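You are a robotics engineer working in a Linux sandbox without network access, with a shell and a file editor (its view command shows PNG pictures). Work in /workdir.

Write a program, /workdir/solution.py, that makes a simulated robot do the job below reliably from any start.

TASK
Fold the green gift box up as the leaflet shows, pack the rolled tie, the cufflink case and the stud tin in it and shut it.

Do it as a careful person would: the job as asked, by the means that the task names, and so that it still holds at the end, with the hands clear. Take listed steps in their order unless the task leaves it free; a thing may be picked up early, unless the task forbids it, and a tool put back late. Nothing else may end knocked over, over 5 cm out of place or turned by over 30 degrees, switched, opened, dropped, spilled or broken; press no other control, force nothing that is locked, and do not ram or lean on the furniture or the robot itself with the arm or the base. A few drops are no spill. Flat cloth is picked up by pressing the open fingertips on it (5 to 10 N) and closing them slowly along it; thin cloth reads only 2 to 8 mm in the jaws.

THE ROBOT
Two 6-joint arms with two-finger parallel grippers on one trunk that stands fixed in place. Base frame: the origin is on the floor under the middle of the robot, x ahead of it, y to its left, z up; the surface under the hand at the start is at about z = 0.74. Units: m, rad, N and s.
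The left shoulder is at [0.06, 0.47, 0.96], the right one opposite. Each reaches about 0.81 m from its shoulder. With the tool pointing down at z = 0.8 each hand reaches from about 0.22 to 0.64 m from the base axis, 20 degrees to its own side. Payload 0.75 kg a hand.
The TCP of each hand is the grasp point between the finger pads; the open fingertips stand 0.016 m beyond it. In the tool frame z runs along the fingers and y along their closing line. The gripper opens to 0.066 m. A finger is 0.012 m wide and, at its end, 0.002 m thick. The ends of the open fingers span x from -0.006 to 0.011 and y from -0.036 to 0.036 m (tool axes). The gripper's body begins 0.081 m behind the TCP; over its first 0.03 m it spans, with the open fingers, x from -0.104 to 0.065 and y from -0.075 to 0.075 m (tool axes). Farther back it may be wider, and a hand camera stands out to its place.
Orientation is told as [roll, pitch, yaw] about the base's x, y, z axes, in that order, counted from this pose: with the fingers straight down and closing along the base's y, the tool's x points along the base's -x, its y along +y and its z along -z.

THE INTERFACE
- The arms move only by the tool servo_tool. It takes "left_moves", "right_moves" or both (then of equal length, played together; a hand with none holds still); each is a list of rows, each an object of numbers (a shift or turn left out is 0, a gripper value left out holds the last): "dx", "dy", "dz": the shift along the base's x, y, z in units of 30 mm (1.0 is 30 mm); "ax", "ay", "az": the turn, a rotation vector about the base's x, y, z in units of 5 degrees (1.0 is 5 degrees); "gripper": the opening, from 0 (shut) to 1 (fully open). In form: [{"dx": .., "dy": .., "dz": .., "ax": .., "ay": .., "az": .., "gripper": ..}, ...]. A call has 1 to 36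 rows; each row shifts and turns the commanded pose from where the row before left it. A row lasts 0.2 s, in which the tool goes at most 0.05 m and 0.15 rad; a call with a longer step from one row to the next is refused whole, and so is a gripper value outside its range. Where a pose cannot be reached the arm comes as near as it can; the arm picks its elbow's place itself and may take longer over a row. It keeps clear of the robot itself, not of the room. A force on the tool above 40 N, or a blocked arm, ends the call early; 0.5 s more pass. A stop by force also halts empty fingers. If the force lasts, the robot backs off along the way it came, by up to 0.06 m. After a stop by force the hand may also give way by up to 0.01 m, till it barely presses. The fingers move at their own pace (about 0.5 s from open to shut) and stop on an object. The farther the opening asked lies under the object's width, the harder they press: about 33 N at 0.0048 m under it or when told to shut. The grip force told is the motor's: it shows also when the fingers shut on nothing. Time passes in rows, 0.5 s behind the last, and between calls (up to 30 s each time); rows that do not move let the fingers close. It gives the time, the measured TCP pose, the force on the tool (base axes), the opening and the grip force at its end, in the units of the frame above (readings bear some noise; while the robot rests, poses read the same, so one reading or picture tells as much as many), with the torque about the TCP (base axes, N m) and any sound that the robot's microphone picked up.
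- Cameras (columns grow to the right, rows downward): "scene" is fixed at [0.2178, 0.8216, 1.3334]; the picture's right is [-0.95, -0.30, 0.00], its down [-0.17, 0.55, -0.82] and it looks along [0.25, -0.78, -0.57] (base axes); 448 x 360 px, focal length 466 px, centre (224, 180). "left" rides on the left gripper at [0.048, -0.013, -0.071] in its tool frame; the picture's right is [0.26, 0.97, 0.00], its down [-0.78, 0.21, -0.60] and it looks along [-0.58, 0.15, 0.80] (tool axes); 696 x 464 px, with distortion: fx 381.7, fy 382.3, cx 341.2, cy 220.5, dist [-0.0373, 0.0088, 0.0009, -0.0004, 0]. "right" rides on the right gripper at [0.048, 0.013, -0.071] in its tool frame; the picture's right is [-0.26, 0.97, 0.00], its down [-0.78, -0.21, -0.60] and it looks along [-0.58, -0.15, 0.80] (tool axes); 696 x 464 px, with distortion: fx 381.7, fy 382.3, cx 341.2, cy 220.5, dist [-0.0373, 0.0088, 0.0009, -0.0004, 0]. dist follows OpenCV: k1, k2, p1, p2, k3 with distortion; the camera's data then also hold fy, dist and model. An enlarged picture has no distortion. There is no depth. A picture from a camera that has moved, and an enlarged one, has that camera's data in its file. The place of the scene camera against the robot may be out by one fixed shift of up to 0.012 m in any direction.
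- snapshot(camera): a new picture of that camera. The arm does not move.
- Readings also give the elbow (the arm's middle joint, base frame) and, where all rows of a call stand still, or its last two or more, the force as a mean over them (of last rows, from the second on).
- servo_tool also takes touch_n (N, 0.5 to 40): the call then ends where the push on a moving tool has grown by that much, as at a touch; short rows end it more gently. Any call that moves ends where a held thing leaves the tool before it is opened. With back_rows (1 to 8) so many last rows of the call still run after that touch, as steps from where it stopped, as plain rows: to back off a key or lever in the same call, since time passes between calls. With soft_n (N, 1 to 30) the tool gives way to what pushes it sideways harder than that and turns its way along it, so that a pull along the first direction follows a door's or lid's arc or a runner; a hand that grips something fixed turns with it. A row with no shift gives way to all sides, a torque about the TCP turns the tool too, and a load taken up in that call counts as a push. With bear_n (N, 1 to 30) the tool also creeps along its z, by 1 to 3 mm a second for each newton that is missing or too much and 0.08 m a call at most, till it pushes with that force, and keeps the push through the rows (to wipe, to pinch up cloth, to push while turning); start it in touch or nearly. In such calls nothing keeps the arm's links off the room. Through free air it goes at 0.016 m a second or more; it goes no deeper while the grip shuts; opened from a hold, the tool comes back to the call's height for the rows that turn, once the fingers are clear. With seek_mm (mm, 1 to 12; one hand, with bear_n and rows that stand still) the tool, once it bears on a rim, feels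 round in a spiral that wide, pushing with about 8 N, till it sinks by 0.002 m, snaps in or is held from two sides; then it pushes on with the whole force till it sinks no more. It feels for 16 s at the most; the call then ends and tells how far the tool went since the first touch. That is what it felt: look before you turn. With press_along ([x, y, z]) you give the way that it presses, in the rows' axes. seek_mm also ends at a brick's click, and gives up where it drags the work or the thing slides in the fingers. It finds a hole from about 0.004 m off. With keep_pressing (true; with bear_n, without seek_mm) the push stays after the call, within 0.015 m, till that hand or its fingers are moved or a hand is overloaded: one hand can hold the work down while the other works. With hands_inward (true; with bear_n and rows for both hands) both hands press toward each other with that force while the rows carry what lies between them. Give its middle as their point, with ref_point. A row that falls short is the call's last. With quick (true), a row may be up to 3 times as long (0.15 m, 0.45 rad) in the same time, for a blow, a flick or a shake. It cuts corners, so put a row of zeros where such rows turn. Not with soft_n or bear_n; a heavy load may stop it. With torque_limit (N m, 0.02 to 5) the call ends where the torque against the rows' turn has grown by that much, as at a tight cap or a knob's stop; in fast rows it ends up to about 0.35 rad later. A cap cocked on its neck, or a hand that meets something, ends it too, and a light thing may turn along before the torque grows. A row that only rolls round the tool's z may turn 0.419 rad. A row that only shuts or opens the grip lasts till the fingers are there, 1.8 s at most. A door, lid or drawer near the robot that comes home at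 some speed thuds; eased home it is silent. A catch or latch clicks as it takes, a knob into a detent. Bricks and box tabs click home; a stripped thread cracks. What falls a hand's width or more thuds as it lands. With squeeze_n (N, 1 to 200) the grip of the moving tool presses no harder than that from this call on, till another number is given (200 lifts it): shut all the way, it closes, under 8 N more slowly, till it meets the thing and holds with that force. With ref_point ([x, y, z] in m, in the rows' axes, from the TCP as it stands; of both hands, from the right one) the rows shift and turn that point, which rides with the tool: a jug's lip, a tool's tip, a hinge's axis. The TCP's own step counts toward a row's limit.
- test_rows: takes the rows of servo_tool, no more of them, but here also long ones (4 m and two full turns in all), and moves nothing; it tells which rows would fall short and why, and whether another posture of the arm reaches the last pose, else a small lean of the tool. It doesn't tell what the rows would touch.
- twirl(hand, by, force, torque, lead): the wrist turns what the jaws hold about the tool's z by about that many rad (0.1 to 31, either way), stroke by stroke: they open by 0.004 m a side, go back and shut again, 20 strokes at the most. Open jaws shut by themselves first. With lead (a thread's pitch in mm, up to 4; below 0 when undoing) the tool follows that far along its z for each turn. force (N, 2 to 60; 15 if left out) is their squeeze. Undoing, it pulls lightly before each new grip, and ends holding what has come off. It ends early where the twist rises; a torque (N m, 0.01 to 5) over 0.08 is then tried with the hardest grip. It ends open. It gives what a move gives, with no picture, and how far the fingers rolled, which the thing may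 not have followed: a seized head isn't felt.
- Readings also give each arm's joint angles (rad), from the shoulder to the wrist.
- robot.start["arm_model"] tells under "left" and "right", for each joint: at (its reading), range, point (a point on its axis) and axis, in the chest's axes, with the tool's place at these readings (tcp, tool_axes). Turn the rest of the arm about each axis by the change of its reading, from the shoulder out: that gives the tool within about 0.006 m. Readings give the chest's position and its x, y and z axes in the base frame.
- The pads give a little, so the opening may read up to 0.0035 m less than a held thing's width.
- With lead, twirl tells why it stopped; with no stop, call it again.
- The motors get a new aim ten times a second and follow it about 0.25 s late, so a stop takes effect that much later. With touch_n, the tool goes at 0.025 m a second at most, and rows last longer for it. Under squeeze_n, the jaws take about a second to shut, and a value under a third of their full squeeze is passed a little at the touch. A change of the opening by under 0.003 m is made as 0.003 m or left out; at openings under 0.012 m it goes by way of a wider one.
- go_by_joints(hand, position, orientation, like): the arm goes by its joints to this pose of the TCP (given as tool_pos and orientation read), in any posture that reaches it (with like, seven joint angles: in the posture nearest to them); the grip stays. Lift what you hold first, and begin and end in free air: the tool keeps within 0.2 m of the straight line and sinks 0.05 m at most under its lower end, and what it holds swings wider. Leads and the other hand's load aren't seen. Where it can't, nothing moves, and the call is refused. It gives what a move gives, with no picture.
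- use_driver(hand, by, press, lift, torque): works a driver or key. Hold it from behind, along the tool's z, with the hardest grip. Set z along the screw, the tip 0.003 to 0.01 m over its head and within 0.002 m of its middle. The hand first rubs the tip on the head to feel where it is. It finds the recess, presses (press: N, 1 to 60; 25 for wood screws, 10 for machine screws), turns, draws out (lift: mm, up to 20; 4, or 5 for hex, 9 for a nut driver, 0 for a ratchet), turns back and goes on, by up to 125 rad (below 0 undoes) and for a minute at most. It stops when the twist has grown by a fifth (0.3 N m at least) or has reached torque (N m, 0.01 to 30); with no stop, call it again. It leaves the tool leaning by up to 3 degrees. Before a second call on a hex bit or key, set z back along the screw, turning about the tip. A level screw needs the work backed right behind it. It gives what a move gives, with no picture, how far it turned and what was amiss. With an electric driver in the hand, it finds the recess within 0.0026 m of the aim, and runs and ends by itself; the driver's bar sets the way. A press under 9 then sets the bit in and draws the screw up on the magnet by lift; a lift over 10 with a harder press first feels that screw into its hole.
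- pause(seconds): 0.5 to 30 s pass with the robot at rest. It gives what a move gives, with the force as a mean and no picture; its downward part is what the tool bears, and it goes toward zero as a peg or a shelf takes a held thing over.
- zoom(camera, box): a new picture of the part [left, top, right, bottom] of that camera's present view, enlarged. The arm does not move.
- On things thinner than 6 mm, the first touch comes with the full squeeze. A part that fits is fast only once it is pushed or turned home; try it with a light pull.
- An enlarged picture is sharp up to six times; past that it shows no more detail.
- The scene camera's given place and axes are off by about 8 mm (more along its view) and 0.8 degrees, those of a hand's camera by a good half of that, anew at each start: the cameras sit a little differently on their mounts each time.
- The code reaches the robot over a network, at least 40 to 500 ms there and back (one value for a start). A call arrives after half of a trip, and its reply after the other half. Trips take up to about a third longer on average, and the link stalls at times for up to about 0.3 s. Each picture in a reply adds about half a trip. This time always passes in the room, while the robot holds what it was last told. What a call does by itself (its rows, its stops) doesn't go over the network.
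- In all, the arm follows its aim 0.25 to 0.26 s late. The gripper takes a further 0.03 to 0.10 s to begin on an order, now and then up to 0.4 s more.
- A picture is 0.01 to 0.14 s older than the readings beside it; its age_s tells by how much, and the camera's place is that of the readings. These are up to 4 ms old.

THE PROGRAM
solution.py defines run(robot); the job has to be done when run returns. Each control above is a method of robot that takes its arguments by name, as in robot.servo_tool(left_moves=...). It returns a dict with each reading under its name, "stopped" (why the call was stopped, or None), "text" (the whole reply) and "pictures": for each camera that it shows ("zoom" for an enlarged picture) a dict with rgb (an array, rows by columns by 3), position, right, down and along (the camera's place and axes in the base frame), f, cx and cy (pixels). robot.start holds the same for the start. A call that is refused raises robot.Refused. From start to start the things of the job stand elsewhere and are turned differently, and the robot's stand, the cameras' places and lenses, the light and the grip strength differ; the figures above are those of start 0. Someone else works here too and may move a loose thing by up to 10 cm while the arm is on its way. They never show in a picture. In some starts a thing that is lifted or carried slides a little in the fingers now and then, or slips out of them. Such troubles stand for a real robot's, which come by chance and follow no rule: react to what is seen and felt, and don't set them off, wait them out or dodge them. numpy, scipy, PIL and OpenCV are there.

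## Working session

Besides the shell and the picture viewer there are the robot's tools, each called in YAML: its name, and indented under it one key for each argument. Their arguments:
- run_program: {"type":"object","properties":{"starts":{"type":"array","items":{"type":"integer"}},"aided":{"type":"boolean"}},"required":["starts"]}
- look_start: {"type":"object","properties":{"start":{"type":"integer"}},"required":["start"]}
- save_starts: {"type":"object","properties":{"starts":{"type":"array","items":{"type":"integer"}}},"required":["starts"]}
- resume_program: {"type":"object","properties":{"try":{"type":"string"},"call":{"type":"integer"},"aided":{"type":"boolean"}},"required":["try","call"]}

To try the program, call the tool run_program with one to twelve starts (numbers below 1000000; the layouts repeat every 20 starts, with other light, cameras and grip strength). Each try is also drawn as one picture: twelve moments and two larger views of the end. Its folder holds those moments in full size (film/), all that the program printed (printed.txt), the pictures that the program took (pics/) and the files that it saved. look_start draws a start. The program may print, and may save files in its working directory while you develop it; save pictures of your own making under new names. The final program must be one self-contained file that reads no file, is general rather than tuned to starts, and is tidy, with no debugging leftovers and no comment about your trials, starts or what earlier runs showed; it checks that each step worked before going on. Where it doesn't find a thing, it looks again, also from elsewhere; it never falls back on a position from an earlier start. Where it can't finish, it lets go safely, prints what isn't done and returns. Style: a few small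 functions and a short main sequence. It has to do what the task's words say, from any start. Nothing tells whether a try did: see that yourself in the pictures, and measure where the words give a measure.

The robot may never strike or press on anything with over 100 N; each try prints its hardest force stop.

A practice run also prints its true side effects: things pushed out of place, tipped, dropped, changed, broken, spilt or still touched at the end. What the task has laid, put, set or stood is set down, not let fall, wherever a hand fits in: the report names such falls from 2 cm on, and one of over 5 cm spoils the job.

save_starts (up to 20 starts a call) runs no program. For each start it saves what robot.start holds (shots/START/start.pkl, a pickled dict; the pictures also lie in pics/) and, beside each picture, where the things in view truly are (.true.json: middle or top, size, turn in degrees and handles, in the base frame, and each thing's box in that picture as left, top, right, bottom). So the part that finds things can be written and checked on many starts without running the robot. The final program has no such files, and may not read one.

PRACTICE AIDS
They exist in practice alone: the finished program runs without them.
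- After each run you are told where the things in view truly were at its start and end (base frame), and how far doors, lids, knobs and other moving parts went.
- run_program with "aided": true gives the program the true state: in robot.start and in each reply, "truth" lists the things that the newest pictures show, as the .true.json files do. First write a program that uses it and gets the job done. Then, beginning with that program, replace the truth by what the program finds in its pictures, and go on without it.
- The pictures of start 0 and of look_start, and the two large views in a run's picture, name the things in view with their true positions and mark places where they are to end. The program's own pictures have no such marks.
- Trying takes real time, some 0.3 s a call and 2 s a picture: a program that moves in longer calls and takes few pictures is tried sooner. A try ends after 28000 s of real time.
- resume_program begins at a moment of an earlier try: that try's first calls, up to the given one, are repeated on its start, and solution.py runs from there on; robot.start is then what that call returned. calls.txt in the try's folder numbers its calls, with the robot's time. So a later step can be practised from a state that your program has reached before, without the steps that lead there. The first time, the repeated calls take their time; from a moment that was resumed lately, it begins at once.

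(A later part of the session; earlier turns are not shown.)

```bash
cd /workdir; cat dev/src/i_walls.py dev/src/j_lid.py dev/src/z_main.py
```

```text
# ---------------------------------------------------------------- the ears and the front wall

MIDWAY = 345, 5, 0


def turn_ear(job, name):
    """Straddles an ear loosely and turns the wrist round its crease, while the other hand holds the box."""
    side, end = 1 if '+' in name else -1, 1 if 'back' in name else -1
    bring(job, MIDWAY if side > 0 else (384, 35, 3), slack=2)
    arm, start = job.left if end > 0 else job.right, max(job.box[name], 0)

    def astride(angle, opening=5, outward=0, z=31):
        along = np.array([-side * sin(angle), end * cos(angle), 0])
        return tips(hand(np.cross(along, UP) * side), along * 36 + (side * (91.5 + outward), end * 78.3, z), opening)

    job.expect({PANELS[name][0]: job.box[PANELS[name][0]], name: 78})
    job.approach(arm, astride(start, 62, 14) if start < 20 else astride(start, 44, 7))
    pin(job, job.other(arm), 0, -160 if end > 0 else 180)
    job.work(arm, astride(start), pace=6)
    job.work(arm, *[astride(angle) for angle in np.linspace(start, 158, 12)[1:]], pace=12)
    job.work(arm, astride(140, 10), astride(110, 14), astride(80, 24), astride(80, 24, z=65), pace=12)
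    job.look()


def fold_ears(job):
    for name in 'back ear-', 'front ear-', 'back ear+', 'front ear+':
        job.persist(f'turn the {name} in', lambda: job.box[name] > 62, lambda: turn_ear(job, name))


def frontward(angle):
    """The direction of a panel of the front that has been turned up by an angle."""
    return UP * sin(angle) - Y * cos(angle)


FRONT_CREASE = np.array([0, -81.5, 1.5])


def lift_front(job):
    """Sweeps the whole front strip up by its edge, which breaks in the front wall's crease."""
    bring(job, MIDWAY, slack=2)
    arm = job.right
    pad = lambda v, z, lean=3: tips(hand(Y, -Y, lean), (0, v, z), OPEN, -1)
    edge = lambda a, below=0, lean=3: pad(-81.5 - 101.7 * cos(a) - 1.5 * sin(a), 101.7 * sin(a) - below, lean)
    job.expect({'front': 41, 'top': 5})
    job.approach(arm, pad(-190, 8))
    pin(job, job.left, 0, 60, lean=35)
    for top in (19, 45):
        (R, p, _), push = job.land(arm, pad(-190, 0), 10, most=19, finger=-1)
        job.work(arm, (R, p + Y * 6.8, OPEN), pace=2, push=Y * 12 + push, finger=-1)
        job.work(arm, *[edge(a) for a in np.linspace(0, top, 5)[1:]], pace=4, push=Y * 12 + UP * 2, finger=-1)
        if top < 45:
            job.work(arm, pad(-192, 22), pad(-191, 8))
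    job.work(arm, edge(60, 3, 7), edge(75, 7, 11), edge(95, 10, 15), pace=5, push=Y * 3, finger=-1)
    job.work(arm, edge(60, 8, 25), pad(-175, 75, 32), pace=9)
    job.look()


def break_top(job):
    """Straddles the inner wall and turns it against the front wall, which breaks in the wall top's crease."""
    arm, front, slope = job.right, job.box['front'] + 5, job.box['front'] + job.box['top'] + 8

    def astride(front, slope, opening=5, back=0):
        return tips(hand(Y, -Y, 90 - slope), FRONT_CREASE + 48.2 * frontward(front) + (4 + back) * frontward(slope), opening)

    job.expect({'front': 22, 'top': 40, 'inner': 1})
    job.approach(arm, astride(front, slope, 60, 60))
    pin(job, job.left, 0, 60, lean=35)
    job.work(arm, astride(front, slope, 50), astride(front, slope), pace=7)
    for angles in (22, 88), (12, 110):
        job.work(arm, astride(*angles), pace=6, push=-UP * 6)
    job.work(arm, astride(22, 74), astride(24, 69, 30), astride(24, 69, 40, 60))
    job.look()


def on_inner_wall(front, top, inner, front_torque=0, top_torque=0):
    """The waypoint at which the leading finger bears on the inner wall, and its push for these torques (N m)."""
    first = FRONT_CREASE + 48.2 * frontward(front)
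    second = first + 6.8 * frontward(front + top)
    point = second + 33 * frontward(front + top + inner) + 1.5 * frontward(front + top + inner - 90)
    levers = [np.cross(point - hinge, X)[1:] / 1000 for hinge in (FRONT_CREASE, first if top < 95 else second)]
    opening = np.clip(point[1] + 90, 12, 60) if top + inner > 100 else 56
    return tips(hand(Y), point, opening, 1), np.r_[0, np.linalg.solve(levers, [front_torque, top_torque])]


LOCKED = {'front': 89.5, 'top': 80, 'inner': 99, 'front ear-': 90, 'front ear+': 90}
RAISING = [(50, 45, 2, 0.1, 0.05), (68, 49, 3, 0.17, 0.08), (82, 53, 4, 0.2, 0.1)]
CATCHING = [(83, 66, 6, 0.2, 0.18), (85, 81, 8, 0.2, 0.27)]
TUCKING = [(87, 92, 12, 0.2, 0.3), (90, 97, 22, 0.2, 0.42), (90, 97, 35, 0.2, 0.38), (90, 95, 50, 0.2, 0.33), (90, 95, 68, 0.2, 0.28)]


def lock_front(job):
    """Rolls the wall top and the inner wall over the ears, squeezes them home and presses the tabs into their slots."""
    arm, box, clicks = job.right, job.box, job.clicks
    job.expect({**LOCKED, 'side-': 88, 'side+': 88}, {'front': 45, 'top': 55, 'inner': 20})
    if box['front'] < 80:
        (R, p, opening), _ = on_inner_wall(box['front'], box['top'], box['inner'])
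        job.approach(arm, (R, p - Y * 16, opening))
        pin(job, job.left, 0, 60, lean=35)
        for station in RAISING + CATCHING + RAISING[-1:] + CATCHING + TUCKING:
            waypoint, push = on_inner_wall(*station)
            job.work(arm, waypoint, pace=4, push=push)
        job.clasp(arm, 0, squeeze_n=8)
        job.work(arm, tips(hand(Y), (0, -77, 13), 0), pace=4)
    else:
        job.approach(arm, tips(hand(Y), (0, -77, 13), 40))
    for force in 14, 18, 30, 12, 8, 5, 3:
        job.work(arm, tips(hand(Y), (0, -78, 12), 0), squeeze_n=force)
        job.clasp(arm, 0)
    job.work(arm, tips(hand(Y), (0, -78, 8), 0), pace=2, push=-UP * 15)
    job.clasp(arm, 30, squeeze_n=30)
    job.stand_aside(job.left)
    for u in 0, -48, 48:
        if u == 0 or job.clicks < clicks + 2:
            job.approach(arm, tips(hand(-X), (u, -78, 58), 0))
            job.land(arm, tips(hand(-X), (u, -78, 52), 0), 23, squeeze_n=10)
    job.look()
    if box['front'] > 80 and job.clicks > clicks:
        for name, angle in LOCKED.items():
            box[name] = angle
        box.fixed |= set(LOCKED)


def fold_front(job):
    box = job.box
    job.persist('raise the front wall', lambda: box['front'] + box['top'] > 30, lambda: lift_front(job))
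    job.persist('bend the wall top', lambda: box['top'] > 34, lambda: break_top(job))
    job.persist('lock the inner wall', lambda: 'front' in box.fixed, lambda: lock_front(job), tries=3)
# ---------------------------------------------------------------- the back wall, the packing and the lid

LAST_PLACE = 338, -25, 0
BACK_CREASE = np.array([0, 81.5, 1.5])
PUSHER = hand(-X, Y, 35)


def backward(angle):
    """The direction of the back wall or of the lid when it has been turned up by an angle."""
    return UP * sin(angle) + Y * cos(angle)


def press_ear(job, name):
    """Ploughs a back ear flat against its side wall, so that it rests square and out of the back wall's way."""
    arm, side = job.left, 1 if '+' in name else -1
    bring(job, LAST_PLACE if side > 0 else LID_PARTS[-1].place, slack=1.5)
    jaws = lambda inside, v, opening, z=30: tips(hand(-X, Y, 18), (side * (91.5 - inside + opening / 2), v, z), opening)
    job.expect({name: 95})
    pin(job, job.right, 0, -15, z=3, lean=22, closing=-Y, force=15)
    job.approach(arm, jaws(30, 116, 50))
    job.work(arm, jaws(30, 95, 50), jaws(24, 46, 40), pace=6)
    job.work(arm, jaws(12, 44, 14), pace=6)
    job.clasp(arm, 0, squeeze_n=15)
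    job.work(arm, jaws(28, 50, 40), jaws(28, 75, 40, 85), pace=10, squeeze_n=30)
    job.look()


def hoist(job):
    """Pinches a wing and lifts the lid by it, which breaks in the back wall's crease."""
    bring(job, LAST_PLACE, slack=1.5)
    arm = job.left
    wing = lambda angle, opening, back=0: tips(
        about(X, angle) @ hand(X, Y, 35), BACK_CREASE + about(X, angle) @ ((84, 106.5, 22.5) + backward(55) * back), opening)
    job.expect({'back': 14, 'lid': 0})
    pin(job, job.right, 0, 5, z=3, lean=22, closing=-Y, force=20)
    job.approach(arm, wing(0, 30, 30))
    job.work(arm, wing(0, 30))
    job.clasp(arm, 0, squeeze_n=20)
    for angle, force in (25, 4.3), (55, 3):
        job.work(arm, wing(angle, 0), pace=6, push=backward(angle + 90) * force)
    job.work(arm, wing(25, 0))
    job.clasp(arm, 30)
    job.work(arm, wing(25, 30, 50))
    job.look()


def under_lid(back, lid, lap, gap=0):
    """The waypoint at which the lid's far edge rests on the slanted fingers, lap mm up from their tips."""
    edge = BACK_CREASE + 48 * backward(back) + 153.3 * backward(back + lid)
    return tips(PUSHER, edge - lap * backward(55) + (7 + 0.36 * lap + gap) * backward(-35), 0)


def on_lid(back, lid, distance):
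    """The waypoint at which the fingertips touch the lid's outer face, at a distance from its crease."""
    slope = back + lid
    point = BACK_CREASE + 48 * backward(back) + distance * backward(slope)
    return tips(PUSHER, point + (1.5 + 5.5 * abs(cos(slope - 55))) * backward(slope - 90), 0)


def lift_lid(job):
    """Slips the left fingers under the lid's far edge and pushes it nearly upright."""
    arm, back, lid = job.left, job.box['back'], job.box['lid']
    R, p, _ = under_lid(back, lid, 28)
    job.approach(arm, (R, p + Y * 60, 0))
    job.work(arm, (R, p + Y * 10, 0))
    job.work(arm, under_lid(back, lid, 28, -1), pace=3, push=-Y * 2, squeeze_n=10)
    for a, b, lap in np.linspace((back, lid, 28), (80, 8, 16), 6)[1:]:
        job.work(arm, under_lid(a, b, lap), pace=6, push=backward(a + b + 90) * 2)


def stand_back_wall(job):
    job.expect({'back': 31, 'lid': 3})
    pin(job, job.right, 0, 5, z=3, lean=22, closing=-Y, force=20)
    lift_lid(job)
    job.work(job.left, under_lid(60, 8, 16), under_lid(35, 5, 10, 25), pace=10)
    job.look()


def raise_back_wall(job):
    box = job.box
    for name in 'back ear-', 'back ear+':
        job.persist(f'square the {name}', lambda: box[name] > 85, lambda: press_ear(job, name))
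    job.persist('start the back wall', lambda: box['back'] > 9, lambda: hoist(job))
    job.persist('raise the back wall', lambda: box['back'] > 24, lambda: stand_back_wall(job))


def is_packed(job, thing):
    """Whether a thing stands in the box, clear of the wings' and the flap's way down the walls."""
    foot, yaw = job.places[thing.name]
    u, v, _ = job.box.axes.T @ (foot - job.box.at(0, 0, 0) + [about(UP, yaw) @ (*corner, 0) for corner in thing.outline]).T
    return abs(u).max() < 85 and -67 < v.min() and v.max() < 84


def put_in(job, thing):
    """Sets a thing down in the box with the hand upright; one that lies too far or too near for that is moved first."""
    foot, _ = spot(job, thing)
    path = plan_move(job, thing, job.box.at(*thing.berth, THICK), job.box.axes @ thing.closing, 66, leaning=False)
    if path is None or foot[0] < 265:
        return park(job, thing)
    move_thing(job, thing, path)
    job.look()
    spot(job, thing)


def pack(job):
    bring(job, LAST_PLACE, slack=1.5)
    for thing in THINGS * 2:
        job.persist(f'pack the {thing.name}', lambda: is_packed(job, thing), lambda: put_in(job, thing))


def close_lid(job):
    """The left hand brings the lid over while the right holds the front wall, then steers the flap in behind it."""
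    bring(job, LAST_PLACE, slack=2.2)
    left, right = job.arms
    tucker = lambda v, z: tips(hand(Y, -Y, 30), (0, v, z), 0)
    job.expect({'back': 88, 'lid': 92, 'flap': 87}, {'back': 55, 'lid': 45})
    pin(job, right, 0, -78.5, z=51, lean=35, closing=-Y, force=15)
    lift_lid(job)
    for station in (90, 10, 135), (90, 25, 118), (90, 42, 105):
        job.work(left, on_lid(*station), pace=6)
    job.work(right, tucker(-85, 60), tucker(-115, 66), pace=6)
    for station in (90, 55, 100), (89, 71, 100):
        job.work(left, on_lid(*station), pace=6)
    for point in (-95, 65), (-82, 58), (-68, 55):
        job.work(right, tucker(*point), pace=3)
    job.work(left, on_lid(87, 82, 100), pace=3, push=-UP * 3)
    job.work(right, tucker(-95, 60), tucker(-120, 110), pace=6)
    job.work(left, on_lid(88, 92, 100), pace=3, push=-UP * 2)
    job.work(left, on_lid(88, 80, 100), pace=3)
    job.work(left, on_lid(88, 50, 100), pace=5)
    job.look()


def shut(job):
    box = job.box
    job.persist('shut the lid', lambda: box['back'] + box['lid'] > 176, lambda: close_lid(job), tries=3)
# ---------------------------------------------------------------- the job

def run(robot):
    job = Job(robot)
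    try:
        note_things(job, job.calibrate(), least=0.6)
        clear_the_table(job)
        job.look()
        for crease in SIDES:
            bend(job, crease)
        fold_ears(job)
        fold_front(job)
        for crease in LID_PARTS:
            bend(job, crease)
        raise_back_wall(job)
        pack(job)
        shut(job)
    except (Trouble, robot.Refused) as trouble:
        print(f'The job is not finished: {trouble}')
        job.back_off()
```

```bash
cd /workdir; cat dev/src/a_head.py dev/src/b_arms.py dev/src/c_card.py
```

```text
"""Folds the gift box as its leaflet shows, packs the three things and shuts the lid.

Lengths are in mm, angles in degrees unless they are joint angles. The box's own frame has its origin under the
middle of the floor panel, u along the front wall and v toward the lid; '+' and '-' name the sides by their u.
"""
from collections import namedtuple
from contextlib import suppress

import cv2
import numpy as np
from scipy.spatial.transform import Rotation

X, Y, UP = np.eye(3)
TABLE = 740.0
THICK = 3.0
OPEN = 66.0
TIP = 16.0


class Trouble(Exception):
    pass


def unit(vector):
    return np.asarray(vector, float) / np.linalg.norm(vector)


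def turn(vector):
    x, y, z = vector
    angle = (x * x + y * y + z * z) ** 0.5 + 1e-12
    K = np.array([[0, -z, y], [z, 0, -x], [-y, x, 0]]) / angle
    return np.eye(3) + np.sin(angle) * K + (1 - np.cos(angle)) * K @ K


def turn_of(R):
    return Rotation.from_matrix(R).as_rotvec()


def about(axis, angle):
    return turn(axis * np.radians(angle))


def sin(angle):
    return np.sin(np.radians(angle))


def cos(angle):
    return np.cos(np.radians(angle))


def bearing(a, b):
    """The turn about the upright that takes the direction a to b."""
    return np.degrees(np.arctan2(a[0] * b[1] - a[1] * b[0], a[0] * b[0] + a[1] * b[1]))
# ---------------------------------------------------------------- the arms

LIVE = [0, 1, 3, 4, 5, 6]
TRAIL = np.radians([0.2, 1.0, 0.5, 0.3, 0.28, 0.28])
STIFFNESS = np.array([158.0, 200.0, 320.0, 63.0, 110.0, 30.0])
DOWN = np.diag([-1.0, 1.0, -1.0])
EXACT = np.zeros(11)


def hand(closing, way=Y, lean=0):
    """The tool's axes with the fingers pointing down and closing along a level line, then leant toward way."""
    return about(np.cross(UP, way), lean) @ np.c_[np.cross(UP, closing), closing, -UP]


def tips(R, point, opening, finger=0):
    """The waypoint that puts one fingertip (finger -1 or 1), or the middle between the two, at a point."""
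    return R, point - R @ [0, finger * opening / 2, TIP], opening


class Arm:
    def __init__(self, side, start):
        model, chest = start['arm_model'][side], np.array(start['chest position'])
        self.side, self.sign = side, 1 if side == 'left' else -1
        self.home, self.range = np.array(model['at'])[LIVE], np.array(model['range'])[LIVE]
        self.points = (np.array(model['point'])[LIVE] + chest) * 1000
        self.axes = np.array(model['axis'])[LIVE] / np.linalg.norm(np.array(model['axis'])[LIVE], axis=1)[:, None]
        self.tool = Rotation.from_matrix(np.array(model['tool_axes']).T).as_matrix(), (np.array(model['tcp']) + chest) * 1000
        self.errors = EXACT
        self.read(start)
        self.grip = OPEN
        self.let_be()

    def let_be(self):
        self.goal, self.aim, self.sense, self.load = self.q, self.q, np.zeros(6), np.zeros(6)

    def chain(self, q, errors=EXACT):
        """The tool's pose and the joints' points and axes; errors are the joints' offsets, the base's tilt and its shift."""
        R, points, axes = turn([*errors[6:8], 0]), [], []
        t = self.points[1] - R @ self.points[1] + errors[8:]
        for point, axis, angle in zip(self.points, self.axes, q + errors[:6] - self.home):
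            points.append(R @ point + t)
            axes.append(R @ axis)
            Q = turn(axis * angle)
            R, t = R @ Q, t + R @ (point - Q @ point)
        return R @ self.tool[0], R @ self.tool[1] + t, np.array(points), np.array(axes)

    def inverse(self, R, p, q, errors=EXACT):
        for _ in range(40):
            Rq, pq, points, axes = self.chain(q, errors)
            miss = np.r_[(p - pq) / 200, turn_of(R @ Rq.T)]
            if np.abs(miss).max() < 1e-4:
                break
            J = np.c_[np.cross(axes, pq - points) / 200, axes].T
            step = np.linalg.solve(J.T @ J + 1e-4 * np.eye(6), J.T @ miss)
            q = np.clip(q + step / max(1, np.abs(step).max() / 0.4), *self.range.T)
        return q, np.abs(miss).max() < 1e-3

    def read(self, reply):
        R = Rotation.from_euler('xyz', reply[self.side + '_orientation']).as_matrix() @ DOWN
        self.q = self.inverse(R, 1000 * np.array(reply[self.side + '_tool_pos']), np.array(reply[self.side + '_joint angles'])[LIVE])[0]
        self.width = 1000 * reply[self.side + '_gripper_width']
        self.force = np.linalg.norm(reply[self.side + '_wrist_force'])

    def pose(self, q=None):
        return self.chain(self.q if q is None else q, self.errors)[:2]

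    def solve(self, R, p, seed):
        q, reached = self.inverse(R, p, seed, self.errors)
        return q if reached else None

    def posture(self, R, p, elbow=32):
        """Joint angles for a pose, whichever way round the wrist has to roll; None where it is out of reach.
        The elbow stays bent, since a stretched arm reads its own friction as a great force."""
        for roll in (0, 2.5, -2.5):
            q = self.solve(R, p, np.r_[self.home[:5], roll])
            if q is not None:
                return q if q[2] > np.radians(elbow) else None

    def inward(self, p):
        return unit((self.points[1] - p) * [1, 1, 0])

    def reaches(self, first, *others):
        """Whether the arm can take up a waypoint and go on from there through others."""
        q = self.posture(*first[:2])
        for R, p, _ in others:
            q = None if q is None else self.solve(R, p, q)
        return q is not None

    def near(self, R, p):
        """The point, drawn toward the shoulder as far as the arm needs."""
        for back in range(0, 250, 10):
            if self.posture(R, p + self.inward(p) * back, elbow=38) is not None:
                return p + self.inward(p) * back
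        raise Trouble('a pose is out of reach')


class Rig:
    def __init__(self, robot):
        self.robot = robot
        self.left, self.right = self.arms = [Arm(side, robot.start) for side in ('left', 'right')]
        self.clicks = 0

    def play(self, arm, joints, grips, loads=None, **options):
        """Runs through joint waypoints, leading each joint by what its load and its friction take."""
        rows, before, last = [], arm.q, arm.chain(arm.aim)[:2]
        turned, loads = arm.goal + arm.load, np.zeros_like(joints) if loads is None else loads
        for arm.goal, arm.grip, arm.load in zip(joints, grips, loads):
            q = arm.goal + arm.load
            moved = np.abs(q - turned) > 0.002
            arm.sense, turned = np.where(moved, np.sign(q - turned), arm.sense), np.where(moved, q, turned)
            arm.aim = q + TRAIL * arm.sense
            R, p = arm.chain(arm.aim)[:2]
            step = np.r_[(p - last[1]) / 30, np.degrees(turn_of(R @ last[0].T)) / 5]
            parts = int(max(np.linalg.norm(step[:3]) / 1.6, np.linalg.norm(step[3:]) / 1.65)) + 1
            rows += [dict(zip(('dx', 'dy', 'dz', 'ax', 'ay', 'az', 'gripper'), map(float, (*step / parts, np.clip(arm.grip / OPEN, 0, 1)))))] * parts
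            last = R, p
        for i in range(0, len(rows), 36):
            reply = self.robot.servo_tool(**{arm.side + '_moves': rows[i:i + 36]}, **options)
            self.clicks += reply['text'].count('click')
            stop = reply['stopped'] or ('the arm fell short' if 'out of reach' in reply['text'] else '')
            for each in self.arms:
                each.read(reply)
                if stop:
                    each.let_be()
            if 'left the tool' in stop and min(grips) > 0:  # card that the jaws only straddle
                k = min(np.abs(np.array(joints) - arm.q).max(1).argmin() + 1, len(joints) - 1)
                return self.play(arm, joints[k:], grips[k:], loads[k:], **options)
            if 'fell short' in stop and np.linalg.norm(arm.pose()[1] - arm.pose(joints[-1])[1]) < 25:
                return
            if stop:
                raise Trouble(stop)
        if np.abs(arm.aim - arm.q).max() > 0.3:
            arm.aim = arm.inverse(*last, arm.q)[0]
            arm.goal = arm.aim - TRAIL * arm.sense - arm.load
        elif not arm.load.any():
            arm.aim = np.where((arm.q - before) * arm.sense > 0.006, arm.q + TRAIL * arm.sense, arm.aim)
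            arm.goal = arm.aim - TRAIL * arm.sense

    def follow(self, arm, path, pace=8, push=np.zeros(3), finger=0, **options):
        """Moves the tool along straight lines through (R, p, opening) waypoints, pace mm a row,
        bearing with the force push (N) on the fingertips."""
        joints, grips, loads = [arm.goal], [arm.grip], [arm.load]
        for R, p, grip in path:
            (R0, p0), grip0, load0 = arm.pose(joints[-1]), grips[-1], loads[-1]
            end = arm.solve(R, p, joints[-1])
            if end is None:
                raise Trouble('a pose is out of reach')
            _, _, points, axes = arm.chain(end, arm.errors)
            load = np.cross(axes, p + R @ [0, finger * OPEN / 2, TIP] - points) @ push / 1000 / STIFFNESS
            spin = turn_of(R @ R0.T)
            n = int(max(max(np.linalg.norm(p - p0), 100 * np.linalg.norm(spin), abs(grip - grip0) / 2) / pace, np.abs(load - load0).max() / 0.006)) + 1
            for k in np.arange(1, n + 1) / n:
                joints.append(arm.inverse(turn(spin * k) @ R0, p0 + (p - p0) * k, joints[-1], arm.errors)[0])
                grips.append(grip0 + (grip - grip0) * k)
                loads.append(load0 + (load - load0) * k)
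        self.play(arm, joints[1:], grips[1:], loads[1:], **options)

    def clasp(self, arm, grip, rows=4, **options):
        self.play(arm, [arm.goal] * rows, [grip] * rows, [arm.load] * rows, **options)

    def ease(self, arm):
        """Leaves a push to the joints' friction, so that the motors bear only the push itself."""
        arm.sense = np.zeros(6)
        self.clasp(arm, arm.grip, rows=1)

    def swing(self, arm, R, p, grip):
        """Moves by the joints through free air, to a pose or as near to it as the arm reaches."""
        q = arm.posture(R, arm.near(R, p))
        n = int(np.abs(q - arm.goal).max() / 0.07) + 1
        self.play(arm, np.linspace(arm.goal, q, n + 1)[1:], [grip] * n)
# ---------------------------------------------------------------- the card

def mirrored(half):
    return half + [(-u, v) for u, v in half[::-1]]


def blank_panels():
    """name: (parent, a point of the crease, the way from the crease to the free edge, convex outline)"""
    panels = {
        'floor': (None, (0, -81.5), (0, 1), mirrored([(91.5, -81.5), (91.5, 81.5)])),
        'front': ('floor', (0, -81.5), (0, -1), mirrored([(91.5, -129.7), (91.5, -81.5)])),
        'top': ('front', (0, -129.7), (0, -1), mirrored([(88.5, -136.5), (88.5, -129.7)])),
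        'inner': ('top', (0, -136.5), (0, -1), mirrored([(85.6, -183.2), (88.5, -136.5)])),
        'back': ('floor', (0, 81.5), (0, 1), mirrored([(91.5, 81.5), (91.5, 129.5)])),
        'lid': ('back', (0, 129.5), (0, 1), mirrored([(87.5, 129.5), (87.5, 282.8)])),
        'flap': ('lid', (0, 282.8), (0, 1), mirrored([(82, 282.8), (70.3, 322.2)]))}
    for s, n in ((-1, '-'), (1, '+')):
        for name, parent, point, way, outline in (
                ('side', 'floor', (91.5, 0), (1, 0), [(91.5, -80), (139.5, -80), (139.5, 78.3), (91.5, 78.3)]),
                ('front ear', 'side' + n, (0, -78.3), (0, -1),
                 [(94.7, -78.3), (94.7, -138.8), (127.4, -138.8), (137.5, -119), (137.5, -78.3)]),
                ('back ear', 'side' + n, (0, 78.3), (0, 1),
                 [(94.7, 78.3), (94.7, 133), (127.5, 133), (137.5, 113), (137.5, 78.3)]),
                ('wing', 'lid', (86.9, 0), (1, 0),
                 [(86.9, 135), (98.6, 139.1), (110, 150), (119.3, 164.4), (126.8, 179.5), (126.8, 260.6), (86.9, 276)]),
                ('tab', 'inner', (0, -183.2), (0, -1), [(32, -183.2), (34, -186.1), (65, -186.1), (67, -183.2)])):
            panels[name + n] = (parent, (s * point[0], point[1]), (s * way[0], way[1]), [(s * u, v) for u, v in outline])
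    return panels


PANELS = blank_panels()
NAMES = list(PANELS)


def offspring(name):
    """A panel and all that hang on it."""
    return [name] + [each for child in NAMES if PANELS[child][0] == name for each in offspring(child)]


def panel_frames(angles):
    """The turns and shifts that take each panel from its flat place to where the crease angles put it."""
    frames = {None: (np.eye(3), np.zeros(3))}
    for (name, (parent, point, way, _)), angle in zip(PANELS.items(), angles):
        R, hinge = about(np.array([way[1], -way[0], 0]), angle), np.array([*point, THICK / 2])
        frames[name] = frames[parent][0] @ R, frames[parent][0] @ (hinge - R @ hinge) + frames[parent][1]
    return [np.array([frames[name][k] for name in NAMES]) for k in (0, 1)]


def placed(frames, panel, points):
    return np.einsum('nij,nj->ni', frames[0][panel], points) + frames[1][panel]


def slab(name):
    """A panel as the planes that bound it, and which of them are printed green rather than cut."""
    corners = np.array(PANELS[name][3], float)
    ends = np.roll(corners, -1, 0)
    normals = (ends - corners) @ np.array([[0, -1], [1, 0]])
    normals *= (np.sign(((corners - corners.mean(0)) * normals).sum(1)) / np.linalg.norm(normals, axis=1))[:, None]
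    creased = [(np.abs((corners - point) @ way) < 2) & (np.abs((ends - point) @ way) < 2)
               for other, (parent, point, way, _) in PANELS.items() if name in (other, parent) and 'tab' not in other]
    return (np.vstack([np.c_[normals, 0 * normals[:, 0]], UP, -UP]), np.r_[(normals * corners).sum(1), THICK, 0],
            np.r_[np.any(creased + [np.zeros(len(corners), bool)], 0), True, True])


def rim_samples(spacing=5.0):
    """Points along both rims and the middle of every panel's edges: (panel, point, way along the edge)."""
    rows = []
    for i, name in enumerate(NAMES):
        corners = np.array(PANELS[name][3], float)
        for a, b in zip(corners, np.roll(corners, -1, 0)):
            n = int(np.linalg.norm(b - a) / spacing)
            rows += [[i, *(a + (b - a) * (k + 0.5) / n), z, *unit(b - a), 0] for k in range(n) for z in (0, THICK / 2, THICK)]
    rows = np.array(rows)
    return rows[:, 0].astype(int), rows[:, 1:4], rows[:, 4:]


def face_samples(spacing=20):
    """Points spread over the panels: (panel, point)."""
    grid = np.array([(u, v, THICK / 2) for u in range(-130, 131, spacing) for v in range(-175, 320, spacing)])
    panel, spot = np.nonzero([(grid @ normals.T < offsets).all(1) for normals, offsets, _ in SLABS])
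    return panel, grid[spot]


SLABS = [slab(name) for name in NAMES]
RIM_PANEL, RIM_POINT, RIM_ALONG = rim_samples()
FACE_PANEL, FACE_POINT = face_samples()


def cast(frames, origin, rays):
    """How far each ray goes till it meets the card, and whether the card is green there."""
    depth, green = np.full(len(rays), np.inf), np.zeros(len(rays), bool)
    for R, t, (normals, offsets, printed) in zip(*frames, SLABS):
        rate = normals @ R.T @ rays.T + 1e-12
        at = (offsets + 0.1 - normals @ R.T @ (origin - t))[:, None] / rate
        entering = np.where(rate < 0, at, -np.inf)
        near = entering.max(0)
        hit = np.flatnonzero((near < np.where(rate > 0, at, np.inf).min(0)) & (near > 0) & (near < depth))
        depth[hit], green[hit] = near[hit], printed[entering[:, hit].argmax(0)]
    return depth, green
```

```bash
cd /workdir; cat dev/mk.py dev/harness.py dev/brief.py dev/fake.py dev/ed.py
```

```text
"""mk.py [--upto STEP] [--resume RUN CALL] [--body CODE]: solution.py = final.py + harness"""
import argparse,sys; sys.path.insert(0,'/workdir/dev'); import build
a=argparse.ArgumentParser(); a.add_argument('--upto',default=''); a.add_argument('--resume',nargs=2); a.add_argument('--body',default=''); a.add_argument('--cheat',action='store_true'); a=a.parse_args()
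steps='park drag slide nick lever sweep turn_ear lift_front break_top lock_front press_ear hoist stand_back_wall put_in close_lid fold_ears fold_front raise_back_wall pack shut'.split()
open('/workdir/solution.py','w').write(open('/workdir/dev/final.py').read()+f"\nUPTO={a.upto!r}; RESUME={a.resume and (a.resume[0],int(a.resume[1]))!r}; BODY={a.body!r}; CHEAT={a.cheat}; STEPS={steps!r}\n"+open('/workdir/dev/harness.py').read())


# ================================================================ dev harness
import pickle as _pk, builtins as _b, time as _t, traceback as _tb
np.set_printoptions(precision=1, suppress=True, linewidth=200)
_OUT = open('out.txt', 'w'); _FINE = open('fine.txt', 'w')
def print(*a): _b.print(*a, file=_OUT, flush=True); _b.print(*a, file=_FINE, flush=True)
_TRUE = {'side-':'left side','side+':'right side','front ear-':'left front ear','front ear+':'right front ear','back ear-':'left back ear','back ear+':'right back ear','front':'front wall','top':'wall top','inner':'inner wall','back':'back wall','lid':'lid','wing-':'left lid wing','wing+':'right lid wing','flap':'lid flap'}
_SH = {n: n.replace('front ear', 'fe').replace('back ear', 'be').replace('side', 's').replace('wing', 'w').replace('front', 'F').replace('top', 'T').replace('inner', 'I').replace('back', 'B').replace('lid', 'L').replace('flap', 'fl') for n in _TRUE}
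class _Done(Exception): pass
class _H:
    calls = 0; time = 0; T = {}; job = None; looks = []; states = {}; reply = None; photos = []
def _true_pose():
    b = _H.T.get('box'); return None if not b else np.array([b['centre'][0] * 1000, b['centre'][1] * 1000, b['yaw']])
def _true_angles(): return {n: _H.T[t]['now'] for n, t in _TRUE.items() if t in _H.T}
def _tr(): return f"{_true_pose()} " + ' '.join(f'{_SH[n]}={a:.0f}' for n, a in _true_angles().items() if abs(a) > 0.7) + (f" tilt {_H.T['box']['tilt']}" if _H.T.get('box', {}).get('tilt') else '')
class _Proxy:
    def __init__(s, robot): s._r = robot; s.start = robot.start; s.Refused = robot.Refused; s._note(robot.start)
    def _note(s, r):
        _H.time = r.get('time', _H.time); _H.reply = r = {**(_H.reply or {}), **r}
        for t in r.get('truth') or []:
            n = t['name'].replace('green gift box', '').strip() or 'box'; old = _H.T.get(n); _H.T[n] = t
            if old and n in ('box', 'rolled tie', 'cufflink case', 'stud tin', 'box leaflet'):
                d = 1000 * np.linalg.norm(np.subtract(t['centre'], old['centre']))
                if d > (15 if n == 'box' else 4):
                    far = min(np.linalg.norm(np.subtract(t['centre'], r[a + '_tool_pos'])) for a in ('left', 'right'))
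                    if far > (0.27 if n == 'box' else 0.05) or n == 'box leaflet': print(f'  !! {n} moved {d:.0f} to {t["centre"]} call {_H.calls} hand {far:.2f} away')
    def __getattr__(s, name):
        def call(**k):
            _H.calls += 1; r = getattr(s._r, name)(**k); s._note(r)
            if name == 'servo_tool':
                a = 'left' if 'left_moves' in k else 'right'; heard = [l[:170] for l in r['text'].split('\n') if 'heard' in l or 'out of reach' in l]
                arm = getattr(_H.job, a); box = _H.job.box; tp = _true_pose(); arm.read(r); R, p = arm.pose()
                B, o = (box.axes, box.at(0, 0, 0)) if tp is None else (about(UP, tp[2]), np.r_[tp[:2], TABLE])
                _b.print(f'   {_H.calls} {a[0]}', *[B.T @ (p + R @ [0, f * arm.width / 2, TIP] - o) for f in (-1, 1)], f'w {arm.width:.1f} F', B.T @ r[a + '_wrist_force'], '|', _tr(), *heard, file=_FINE, flush=True)
                if heard or r['stopped']: print(f'  .. call {_H.calls}', a, (r['stopped'] or '')[:90], *heard)
            return r
        return call
def _dump():
    _pk.dump(dict(looks=_H.looks, states=_H.states, photos=_H.photos, model={k: v for k, v in _H.start.items() if k != 'pictures'}), open('log.pkl', 'wb'))
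def _state(job):
    return _pk.dumps(dict(box={k: v for k, v in job.box.__dict__.items() if k != 'arms'}, arms=[a.__dict__ for a in job.arms], job={k: v for k, v in job.__dict__.items() if k not in ('robot', 'left', 'right', 'arms', 'box')}, T=_H.T))
def _wrap(owner, name, before=None, after=None):
    f = owner[name] if isinstance(owner, dict) else getattr(owner, name)
    def g(*a, **k):
        before and before(*a, **k); r = f(*a, **k); after and after(r, *a, **k); return r
    owner.__setitem__(name, g) if isinstance(owner, dict) else setattr(owner, name, g)
def _report(tag, job):
    tp, ta, box = _true_pose(), _true_angles(), job.box
    if tp is None: return print(f'    {tag} [{_H.calls}]', box.state[POSE], ' '.join(f'{_SH[n]}={box[n]:.0f}' for n in _TRUE if abs(box[n]) > 1.5))
    print(f'    {tag} [{_H.calls}] err', box.state[POSE] - tp, '|', _tr(), '|', ' '.join(f'{_SH[n]}~{box[n]:.0f}' for n, a in ta.items() if abs(box[n] - a) > 2.5))
def _cheat(job):
    tp, ta, box = _true_pose(), _true_angles(), job.box
    if not CHEAT or tp is None or not hasattr(job, 'bias'): return
    if np.abs(box.state[POSE] - tp - job.bias).max() > 5: print('    CHEAT pose'); box.state[POSE] = tp + job.bias
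    for n, a in ta.items():
        if abs(box[n] - a) > 7 and n not in box.fixed: print('    CHEAT', n); box[n] = a
def _photo(r, job, arm):
    r.call = _H.calls; _H.photos.append(dict(call=_H.calls, side=arm.side, q=arm.q, T=dict(_H.T), state=job.box.state.copy()))
def _pre_look(job, *a, **k): _H.before = _state(job)
def _post_look(r, job, *a, **k):
    _H.looks.append(dict(call=_H.calls, before=_H.before, args=(a, k), after=job.box.state.copy(), T=dict(_H.T), share=r)); _report('look %.2f' % r, job); _cheat(job); _H.states[_H.calls] = _state(job); _dump()
def _post_cal(r, job):
    _report('calibrated', job); print('    offsets', *[np.r_[np.degrees(a.errors[:8]), a.errors[8:]] for a in job.arms], 'eye', job.box.state[14:17], job.box.state[31:34])
    if _true_pose() is not None: job.bias = job.box.state[POSE] - _true_pose()
def _post_spot(r, job, thing):
    t = _H.T.get(thing.name); _H.states[_H.calls] = _state(job)
    print(f'    spot {thing.name} [{_H.calls}]', r[0][:2], r[1], *(('err', r[0][:2] - 1000 * np.array(t['centre'][:2]), round((r[1] - t['yaw'] + 90) % 180 - 90) if thing is CASE else '', 'z', t['centre'][2], 'tilt', t.get('tilt')) if t else ()))
def _step(name):
    def before(job, *a, **k):
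        tag = name + ' ' + ' '.join(str(getattr(x, 'name', x)) for x in a[:1])
        if UPTO and tag.startswith(UPTO): raise _Done()
        print(f'{tag} t={_H.time:.0f}')
    return before
_wrap(Job, 'photo', after=_photo); _wrap(Job, 'look', _pre_look, _post_look); _wrap(Job, 'calibrate', after=_post_cal); _wrap(globals(), 'spot', after=_post_spot)
for _n in STEPS: _n in globals() and _wrap(globals(), _n, _step(_n))
_init, _run = Job.__init__, run
def _job_init(job, robot):
    _init(job, robot); _H.job = job
    if RESUME:
        S = _pk.loads(_H.old['states'][RESUME[1]]); job.box.__dict__.update(S['box']); job.__dict__.update(S['job']); _H.T = {**S['T'], **_H.T}
        for a, d in zip(job.arms, S['arms']): a.__dict__.update(d)
Job.__init__ = _job_init
def run(robot):
    if RESUME:
        _H.old = _pk.load(open(f'/workdir/runs/{RESUME[0]}/log.pkl', 'rb')); _H.calls = RESUME[1]
        for k in ('arm_model', 'chest position'): robot.start.setdefault(k, _H.old['model'][k])
    _H.start = robot.start; t0 = _t.time()
    try:
        if BODY: exec(BODY, {**globals(), 'job': Job(_Proxy(robot))})
        else: _run(_Proxy(robot))
    except _Done: pass
    except Exception: print(_tb.format_exc()[-900:])
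    print(f'END t={_H.time:.0f} calls {_H.calls} wall {_t.time() - t0:.0f} from {_t.strftime("%H:%M:%S", _t.gmtime(t0))} cpu {_t.process_time():.0f}', _tr(), [(n, _H.T[n]['centre']) for n in ('rolled tie', 'cufflink case', 'stud tin') if n in _H.T]); _dump()
"""brief.py NNN [starts]: one compact line of steps per start, anomalies in full"""
import sys,glob,re
KEY={'nick':'s+','lift_front':'F T I','break_top':'F T I s- s+','lock_front':'F T I','hoist':'B L','stand_back_wall':'B L','close_lid':'B L fl'}
short=lambda n:n.replace('front ear','fe').replace('back ear','be').replace('side','s').replace('wing','w').replace('flap','fl')
for d in sorted(glob.glob(f'/workdir/runs/{sys.argv[1]}_*')):
    if sys.argv[2:] and d.split('start')[-1] not in sys.argv[2:]: continue
    out=[]; key=''; bias=None; sub=False
    for l in open(d+'/out.txt'):
        l=re.sub(r'\s+',' ',l).strip().replace('[ ','[')
        m=re.match(r'(\w+) (.*)t=\d+$',l)
        if m and not l.startswith('END'):
            if m[1] in('drag','slide'): out.append(m[1][0]); sub=True
            elif m[1] in('park','put_in'): out.append(m[1][:3]+':'+m[2].split()[-1])
            elif m[1] not in('fold_ears','fold_front','raise_back_wall','pack','shut'): key=KEY.get(m[1],short(m[2].strip())); out.append(m[1].split('_')[0])
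        elif l.startswith(('look','calibrated')):
            e=re.search(r'err \[(.*?)\]',l); call=re.search(r'\[(\d+)\]',l)[1]; parts=l.split('|')
            if e:
                e=[float(x) for x in e[1].split()]; bias=bias or e; T=dict(re.findall(r'(\S+)=(-?\d+)',parts[1])); E=dict(re.findall(r'(\S+)~(-?\d+)',parts[2]))
                if max(abs(a-b) for a,b in zip(e,bias))>3: out.append(f'POSE{[round(a-b) for a,b in zip(e,bias)]}@{call}')
            else: T=dict(re.findall(r'(\S+)=(-?\d+)',l)); E={}
            if l.startswith('look') and float(l.split()[1])<0.78: out.append('share'+l.split()[1])
            if not sub and key: out[-1]+='('+' '.join(f'{k}={T.get(k,0)}' for k in key.split())+f')@{call}'
            bad={k:v for k,v in E.items() if abs(int(v)-int(T.get(k,0)))>7 and not(k in 'TI' and int(T.get('F',0))>85) and not(int(T.get('L',0))>80 and k not in 'BL')}
            if bad: out.append('SEEN{'+' '.join(f'{k}~{v}/{T.get(k,0)}' for k,v in bad.items())+'}')
            sub=False
        elif l.startswith('.. call'):
            if 'left the tool' in l or 'click' not in l: out.append('<'+re.sub(r'stopped in row|\(\w+ hand\):|the force on the tool passed its limit|\(the rea.*|; the comm.*','',l[8:]).replace('  ',' ')+'>')
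            else: out.append('click'*l.count('click'))
        elif l.startswith('END'): out.append('\n  '+re.sub(r' from \S+','',l[:l.find('[')])+(l[l.find('[(')+1:] if '-i' in sys.argv else ''))
        elif l.startswith('spot'):
            if not l.endswith('tilt 0') and 'tilt' in l: out.append('TILT:'+l[5:])
        elif l.startswith('!!'):
            m=re.match(r'!! (.*) moved (\d+) .*call (\d+)',l)
            if int(m[2])>32 or 'box' in m[1]: out.append(f'!!{m[1].split()[-1]}{m[2]}@{m[3]}')
        elif 'force on the tool' in l: pass
        elif not l.startswith(('offsets',)): out.append('\n  '+l[:130]+'\n ')
    print('##',d.split('_')[-1],' '.join(out))
"""dry run of solution.py's motions without physics: ideal arms, the estimator is told that all went as expected"""
import sys,os,pickle,json; sys.path.insert(0,'/workdir/dev'); import build, final, clear
from final import *
np.set_printoptions(precision=1,suppress=True,linewidth=190)
from lay import things
os.chdir('/workdir')
class Fake:
    class Refused(Exception): pass
    def __init__(s,n): s.start=pickle.load(open(f'shots/{n}/start.pkl','rb'))
NEAR={}; COUNT=[0,0]
def play(job,arm,joints,grips,loads=None,**k):
    other=job.other(arm); COUNT[0]+=(len(joints)-1)//36+1; COUNT[1]+=len(joints)
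    if np.abs(np.diff(np.vstack([arm.goal,joints]),axis=0)).max()>0.3: print('   JUMP',arm.side,[f.name for f in __import__('traceback').extract_stack()[-5:-1]],np.degrees(np.vstack([arm.goal,joints])).round()[max(0,np.abs(np.diff(np.vstack([arm.goal,joints]),axis=0)).max(1).argmax()-2):][:6])
    Q=np.degrees(joints); lo,hi=np.degrees(arm.range.T); m=np.minimum(Q-lo,hi-Q)[:,[0,1,3,4,5]].min()
    for key,val,lim in (('lim%d'%[0,1,3,4,5][np.minimum(Q-lo,hi-Q)[:,[0,1,3,4,5]].min(0).argmin()],m,14),('pitch',np.abs(Q[:,4]).min(),14),('elbow',Q[:,2].min(),33)):
        if val<NEAR.get(arm.side[0]+key,lim): NEAR[arm.side[0]+key]=round(val)
    for q,g in list(zip(joints,grips))[::-2]:
        A={n.replace('front ear','fear').replace('back ear','bear'):job.box[n] for n in NAMES}
        for key,(d,what) in clear.report({arm.side:(*arm.pose(q),g),other.side:(*other.pose(),other.width)},job.box.at(0,0,0),job.box.axes,A).items():
            if 'card' not in key and d<NEAR.get(key,(25,))[0]: NEAR[key]=(round(d),str(what))
    arm.q=arm.goal=arm.aim=np.array(joints[-1]); arm.grip=grips[-1]; arm.load=np.zeros(6) if loads is None else loads[-1]; arm.width=max(arm.grip,getattr(job,'holding',0) if arm.grip==0 else 0)
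    job.clicks+=1
Job.play=play
def look(job):
    job.watch()
    for n,a in (job.outcomes or [{}])[0].items(): job.box[n]=a
    job.outcomes=()
    if getattr(job,'going',None): job.box.state[POSE]=job.going; job.going=None
Job.look=look; Job.photo=lambda job,arm:None
def wrap(name):
    f=getattr(final,name)
    def g(job,*a):
        if name=='slide': job.going=a[0]
        if name=='drag':
            arm,(p0,p1),*_=next(drags(job,a[0])); sp=p0[1]+p0[0][:,2]*TIP; sh=(p1[1]+p1[0][:,2]*TIP-sp)*.93; v=sp[1]
            yaw=job.box.state[POSE][2]+np.degrees(-0.7*sh[0]*(v-65)/((v-65)**2+167**2)); job.going=(*(job.box.at(*sp+sh)-about(UP,yaw)@sp)[:2],yaw); job.nd=getattr(job,'nd','')+f' {arm.side[0]}{v:.0f}'; job.nd+='(%d)'%min((np.array([*job.going[:2],0])+about(UP,yaw)@[0,v,0])[0] for v in (-130,230))
        job.holding=a[0].width if name in('park','put_in') else 56 if name=='nick' else 0
        f(job,*a)
        if NEAR or V: print(' ',name,*[getattr(x,'name',x) for x in a],dict(NEAR))
        NEAR.clear()
    setattr(final,name,g)
for n in 'park drag slide nick lever sweep turn_ear lift_front break_top lock_front press_ear hoist stand_back_wall put_in close_lid'.split(): wrap(n)
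def spot(job,t): job.stand_aside(job.left); peer(job,*job.places[t.name][0][:2]); return job.places[t.name]
final.spot=spot
if '-r' in sys.argv:
    import collections; WORST=collections.defaultdict(dict); rng=np.random.default_rng(0); _p=print
    def bring(job,place,slack=1): job.box.state[POSE]=place+rng.choice([-1,1],3)*rng.uniform(.6,1,3)*[6,12,3]*slack
    final.bring=bring
    def print(*a):
        if isinstance(a[-1],dict):
            for k,v in a[-1].items():
                key=' '.join(map(str,a[1:-1])); v=v[0] if isinstance(v,tuple) else v; WORST[key][k]=min(v,WORST[key].get(k,99))
        elif 'JUMP' in str(a[0]) or 'TROUBLE' in str(a[0]): _p(*a)
    __import__('atexit').register(lambda:[_p(k,v) for k,v in WORST.items()])
V='-v' in sys.argv; P=np.load('dev/true_poses.npy')
for n in map(int,[a for a in sys.argv[1:] if a[0]!='-']):
    job=Job(Fake(n)); T={**things(n+20),**things(n)}; job.box.state[POSE]=P[n]*[1000,1000,180/np.pi]; print('start',n)
    for t in THINGS: job.places[t.name]=np.r_[1000*np.array(T.get(t.name,{'centre':[.55,-.2]})['centre'][:2]),TABLE],T.get(t.name,{'yaw':0})['yaw']
    job.box.locate=lambda *a:0; job.box.fit=lambda *a,**k:[1]; final.Photo=lambda *a:None
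    if '-r' in sys.argv:
        for a in job.arms: a.errors=rng.normal(size=11)*ARM_DOUBT[:11]*.7
    here=job.box.state[POSE].copy(); job.box.locate=lambda *a:job.box.state.__setitem__(POSE,here)
    try:
        job.calibrate(); print('  cal',dict(NEAR)); NEAR.clear(); clear_the_table(job); print('  parked',[p[0][:2] for p in job.places.values()])
        if '-p' in sys.argv: bring(job,SIDES[0].place); bring(job,SIDES[1].place); print('  drags',job.nd); continue
        for c in SIDES: bend(job,c)
        fold_ears(job); fold_front(job)
        for c in LID_PARTS: bend(job,c)
        raise_back_wall(job); pack(job); shut(job)
    except Trouble as e: print('TROUBLE',e)
    print(COUNT)
def sub(f,*pairs):
    f='/workdir/dev/src/'+[x for x in __import__('os').listdir('/workdir/dev/src') if x.startswith(f)][0] if len(f)==1 else f
    s=open(f).read()
    for a,b in zip(pairs[::2],pairs[1::2]):
        assert a in s,(f,a); s=s.replace(a,b)
    open(f,'w').write(s)
```

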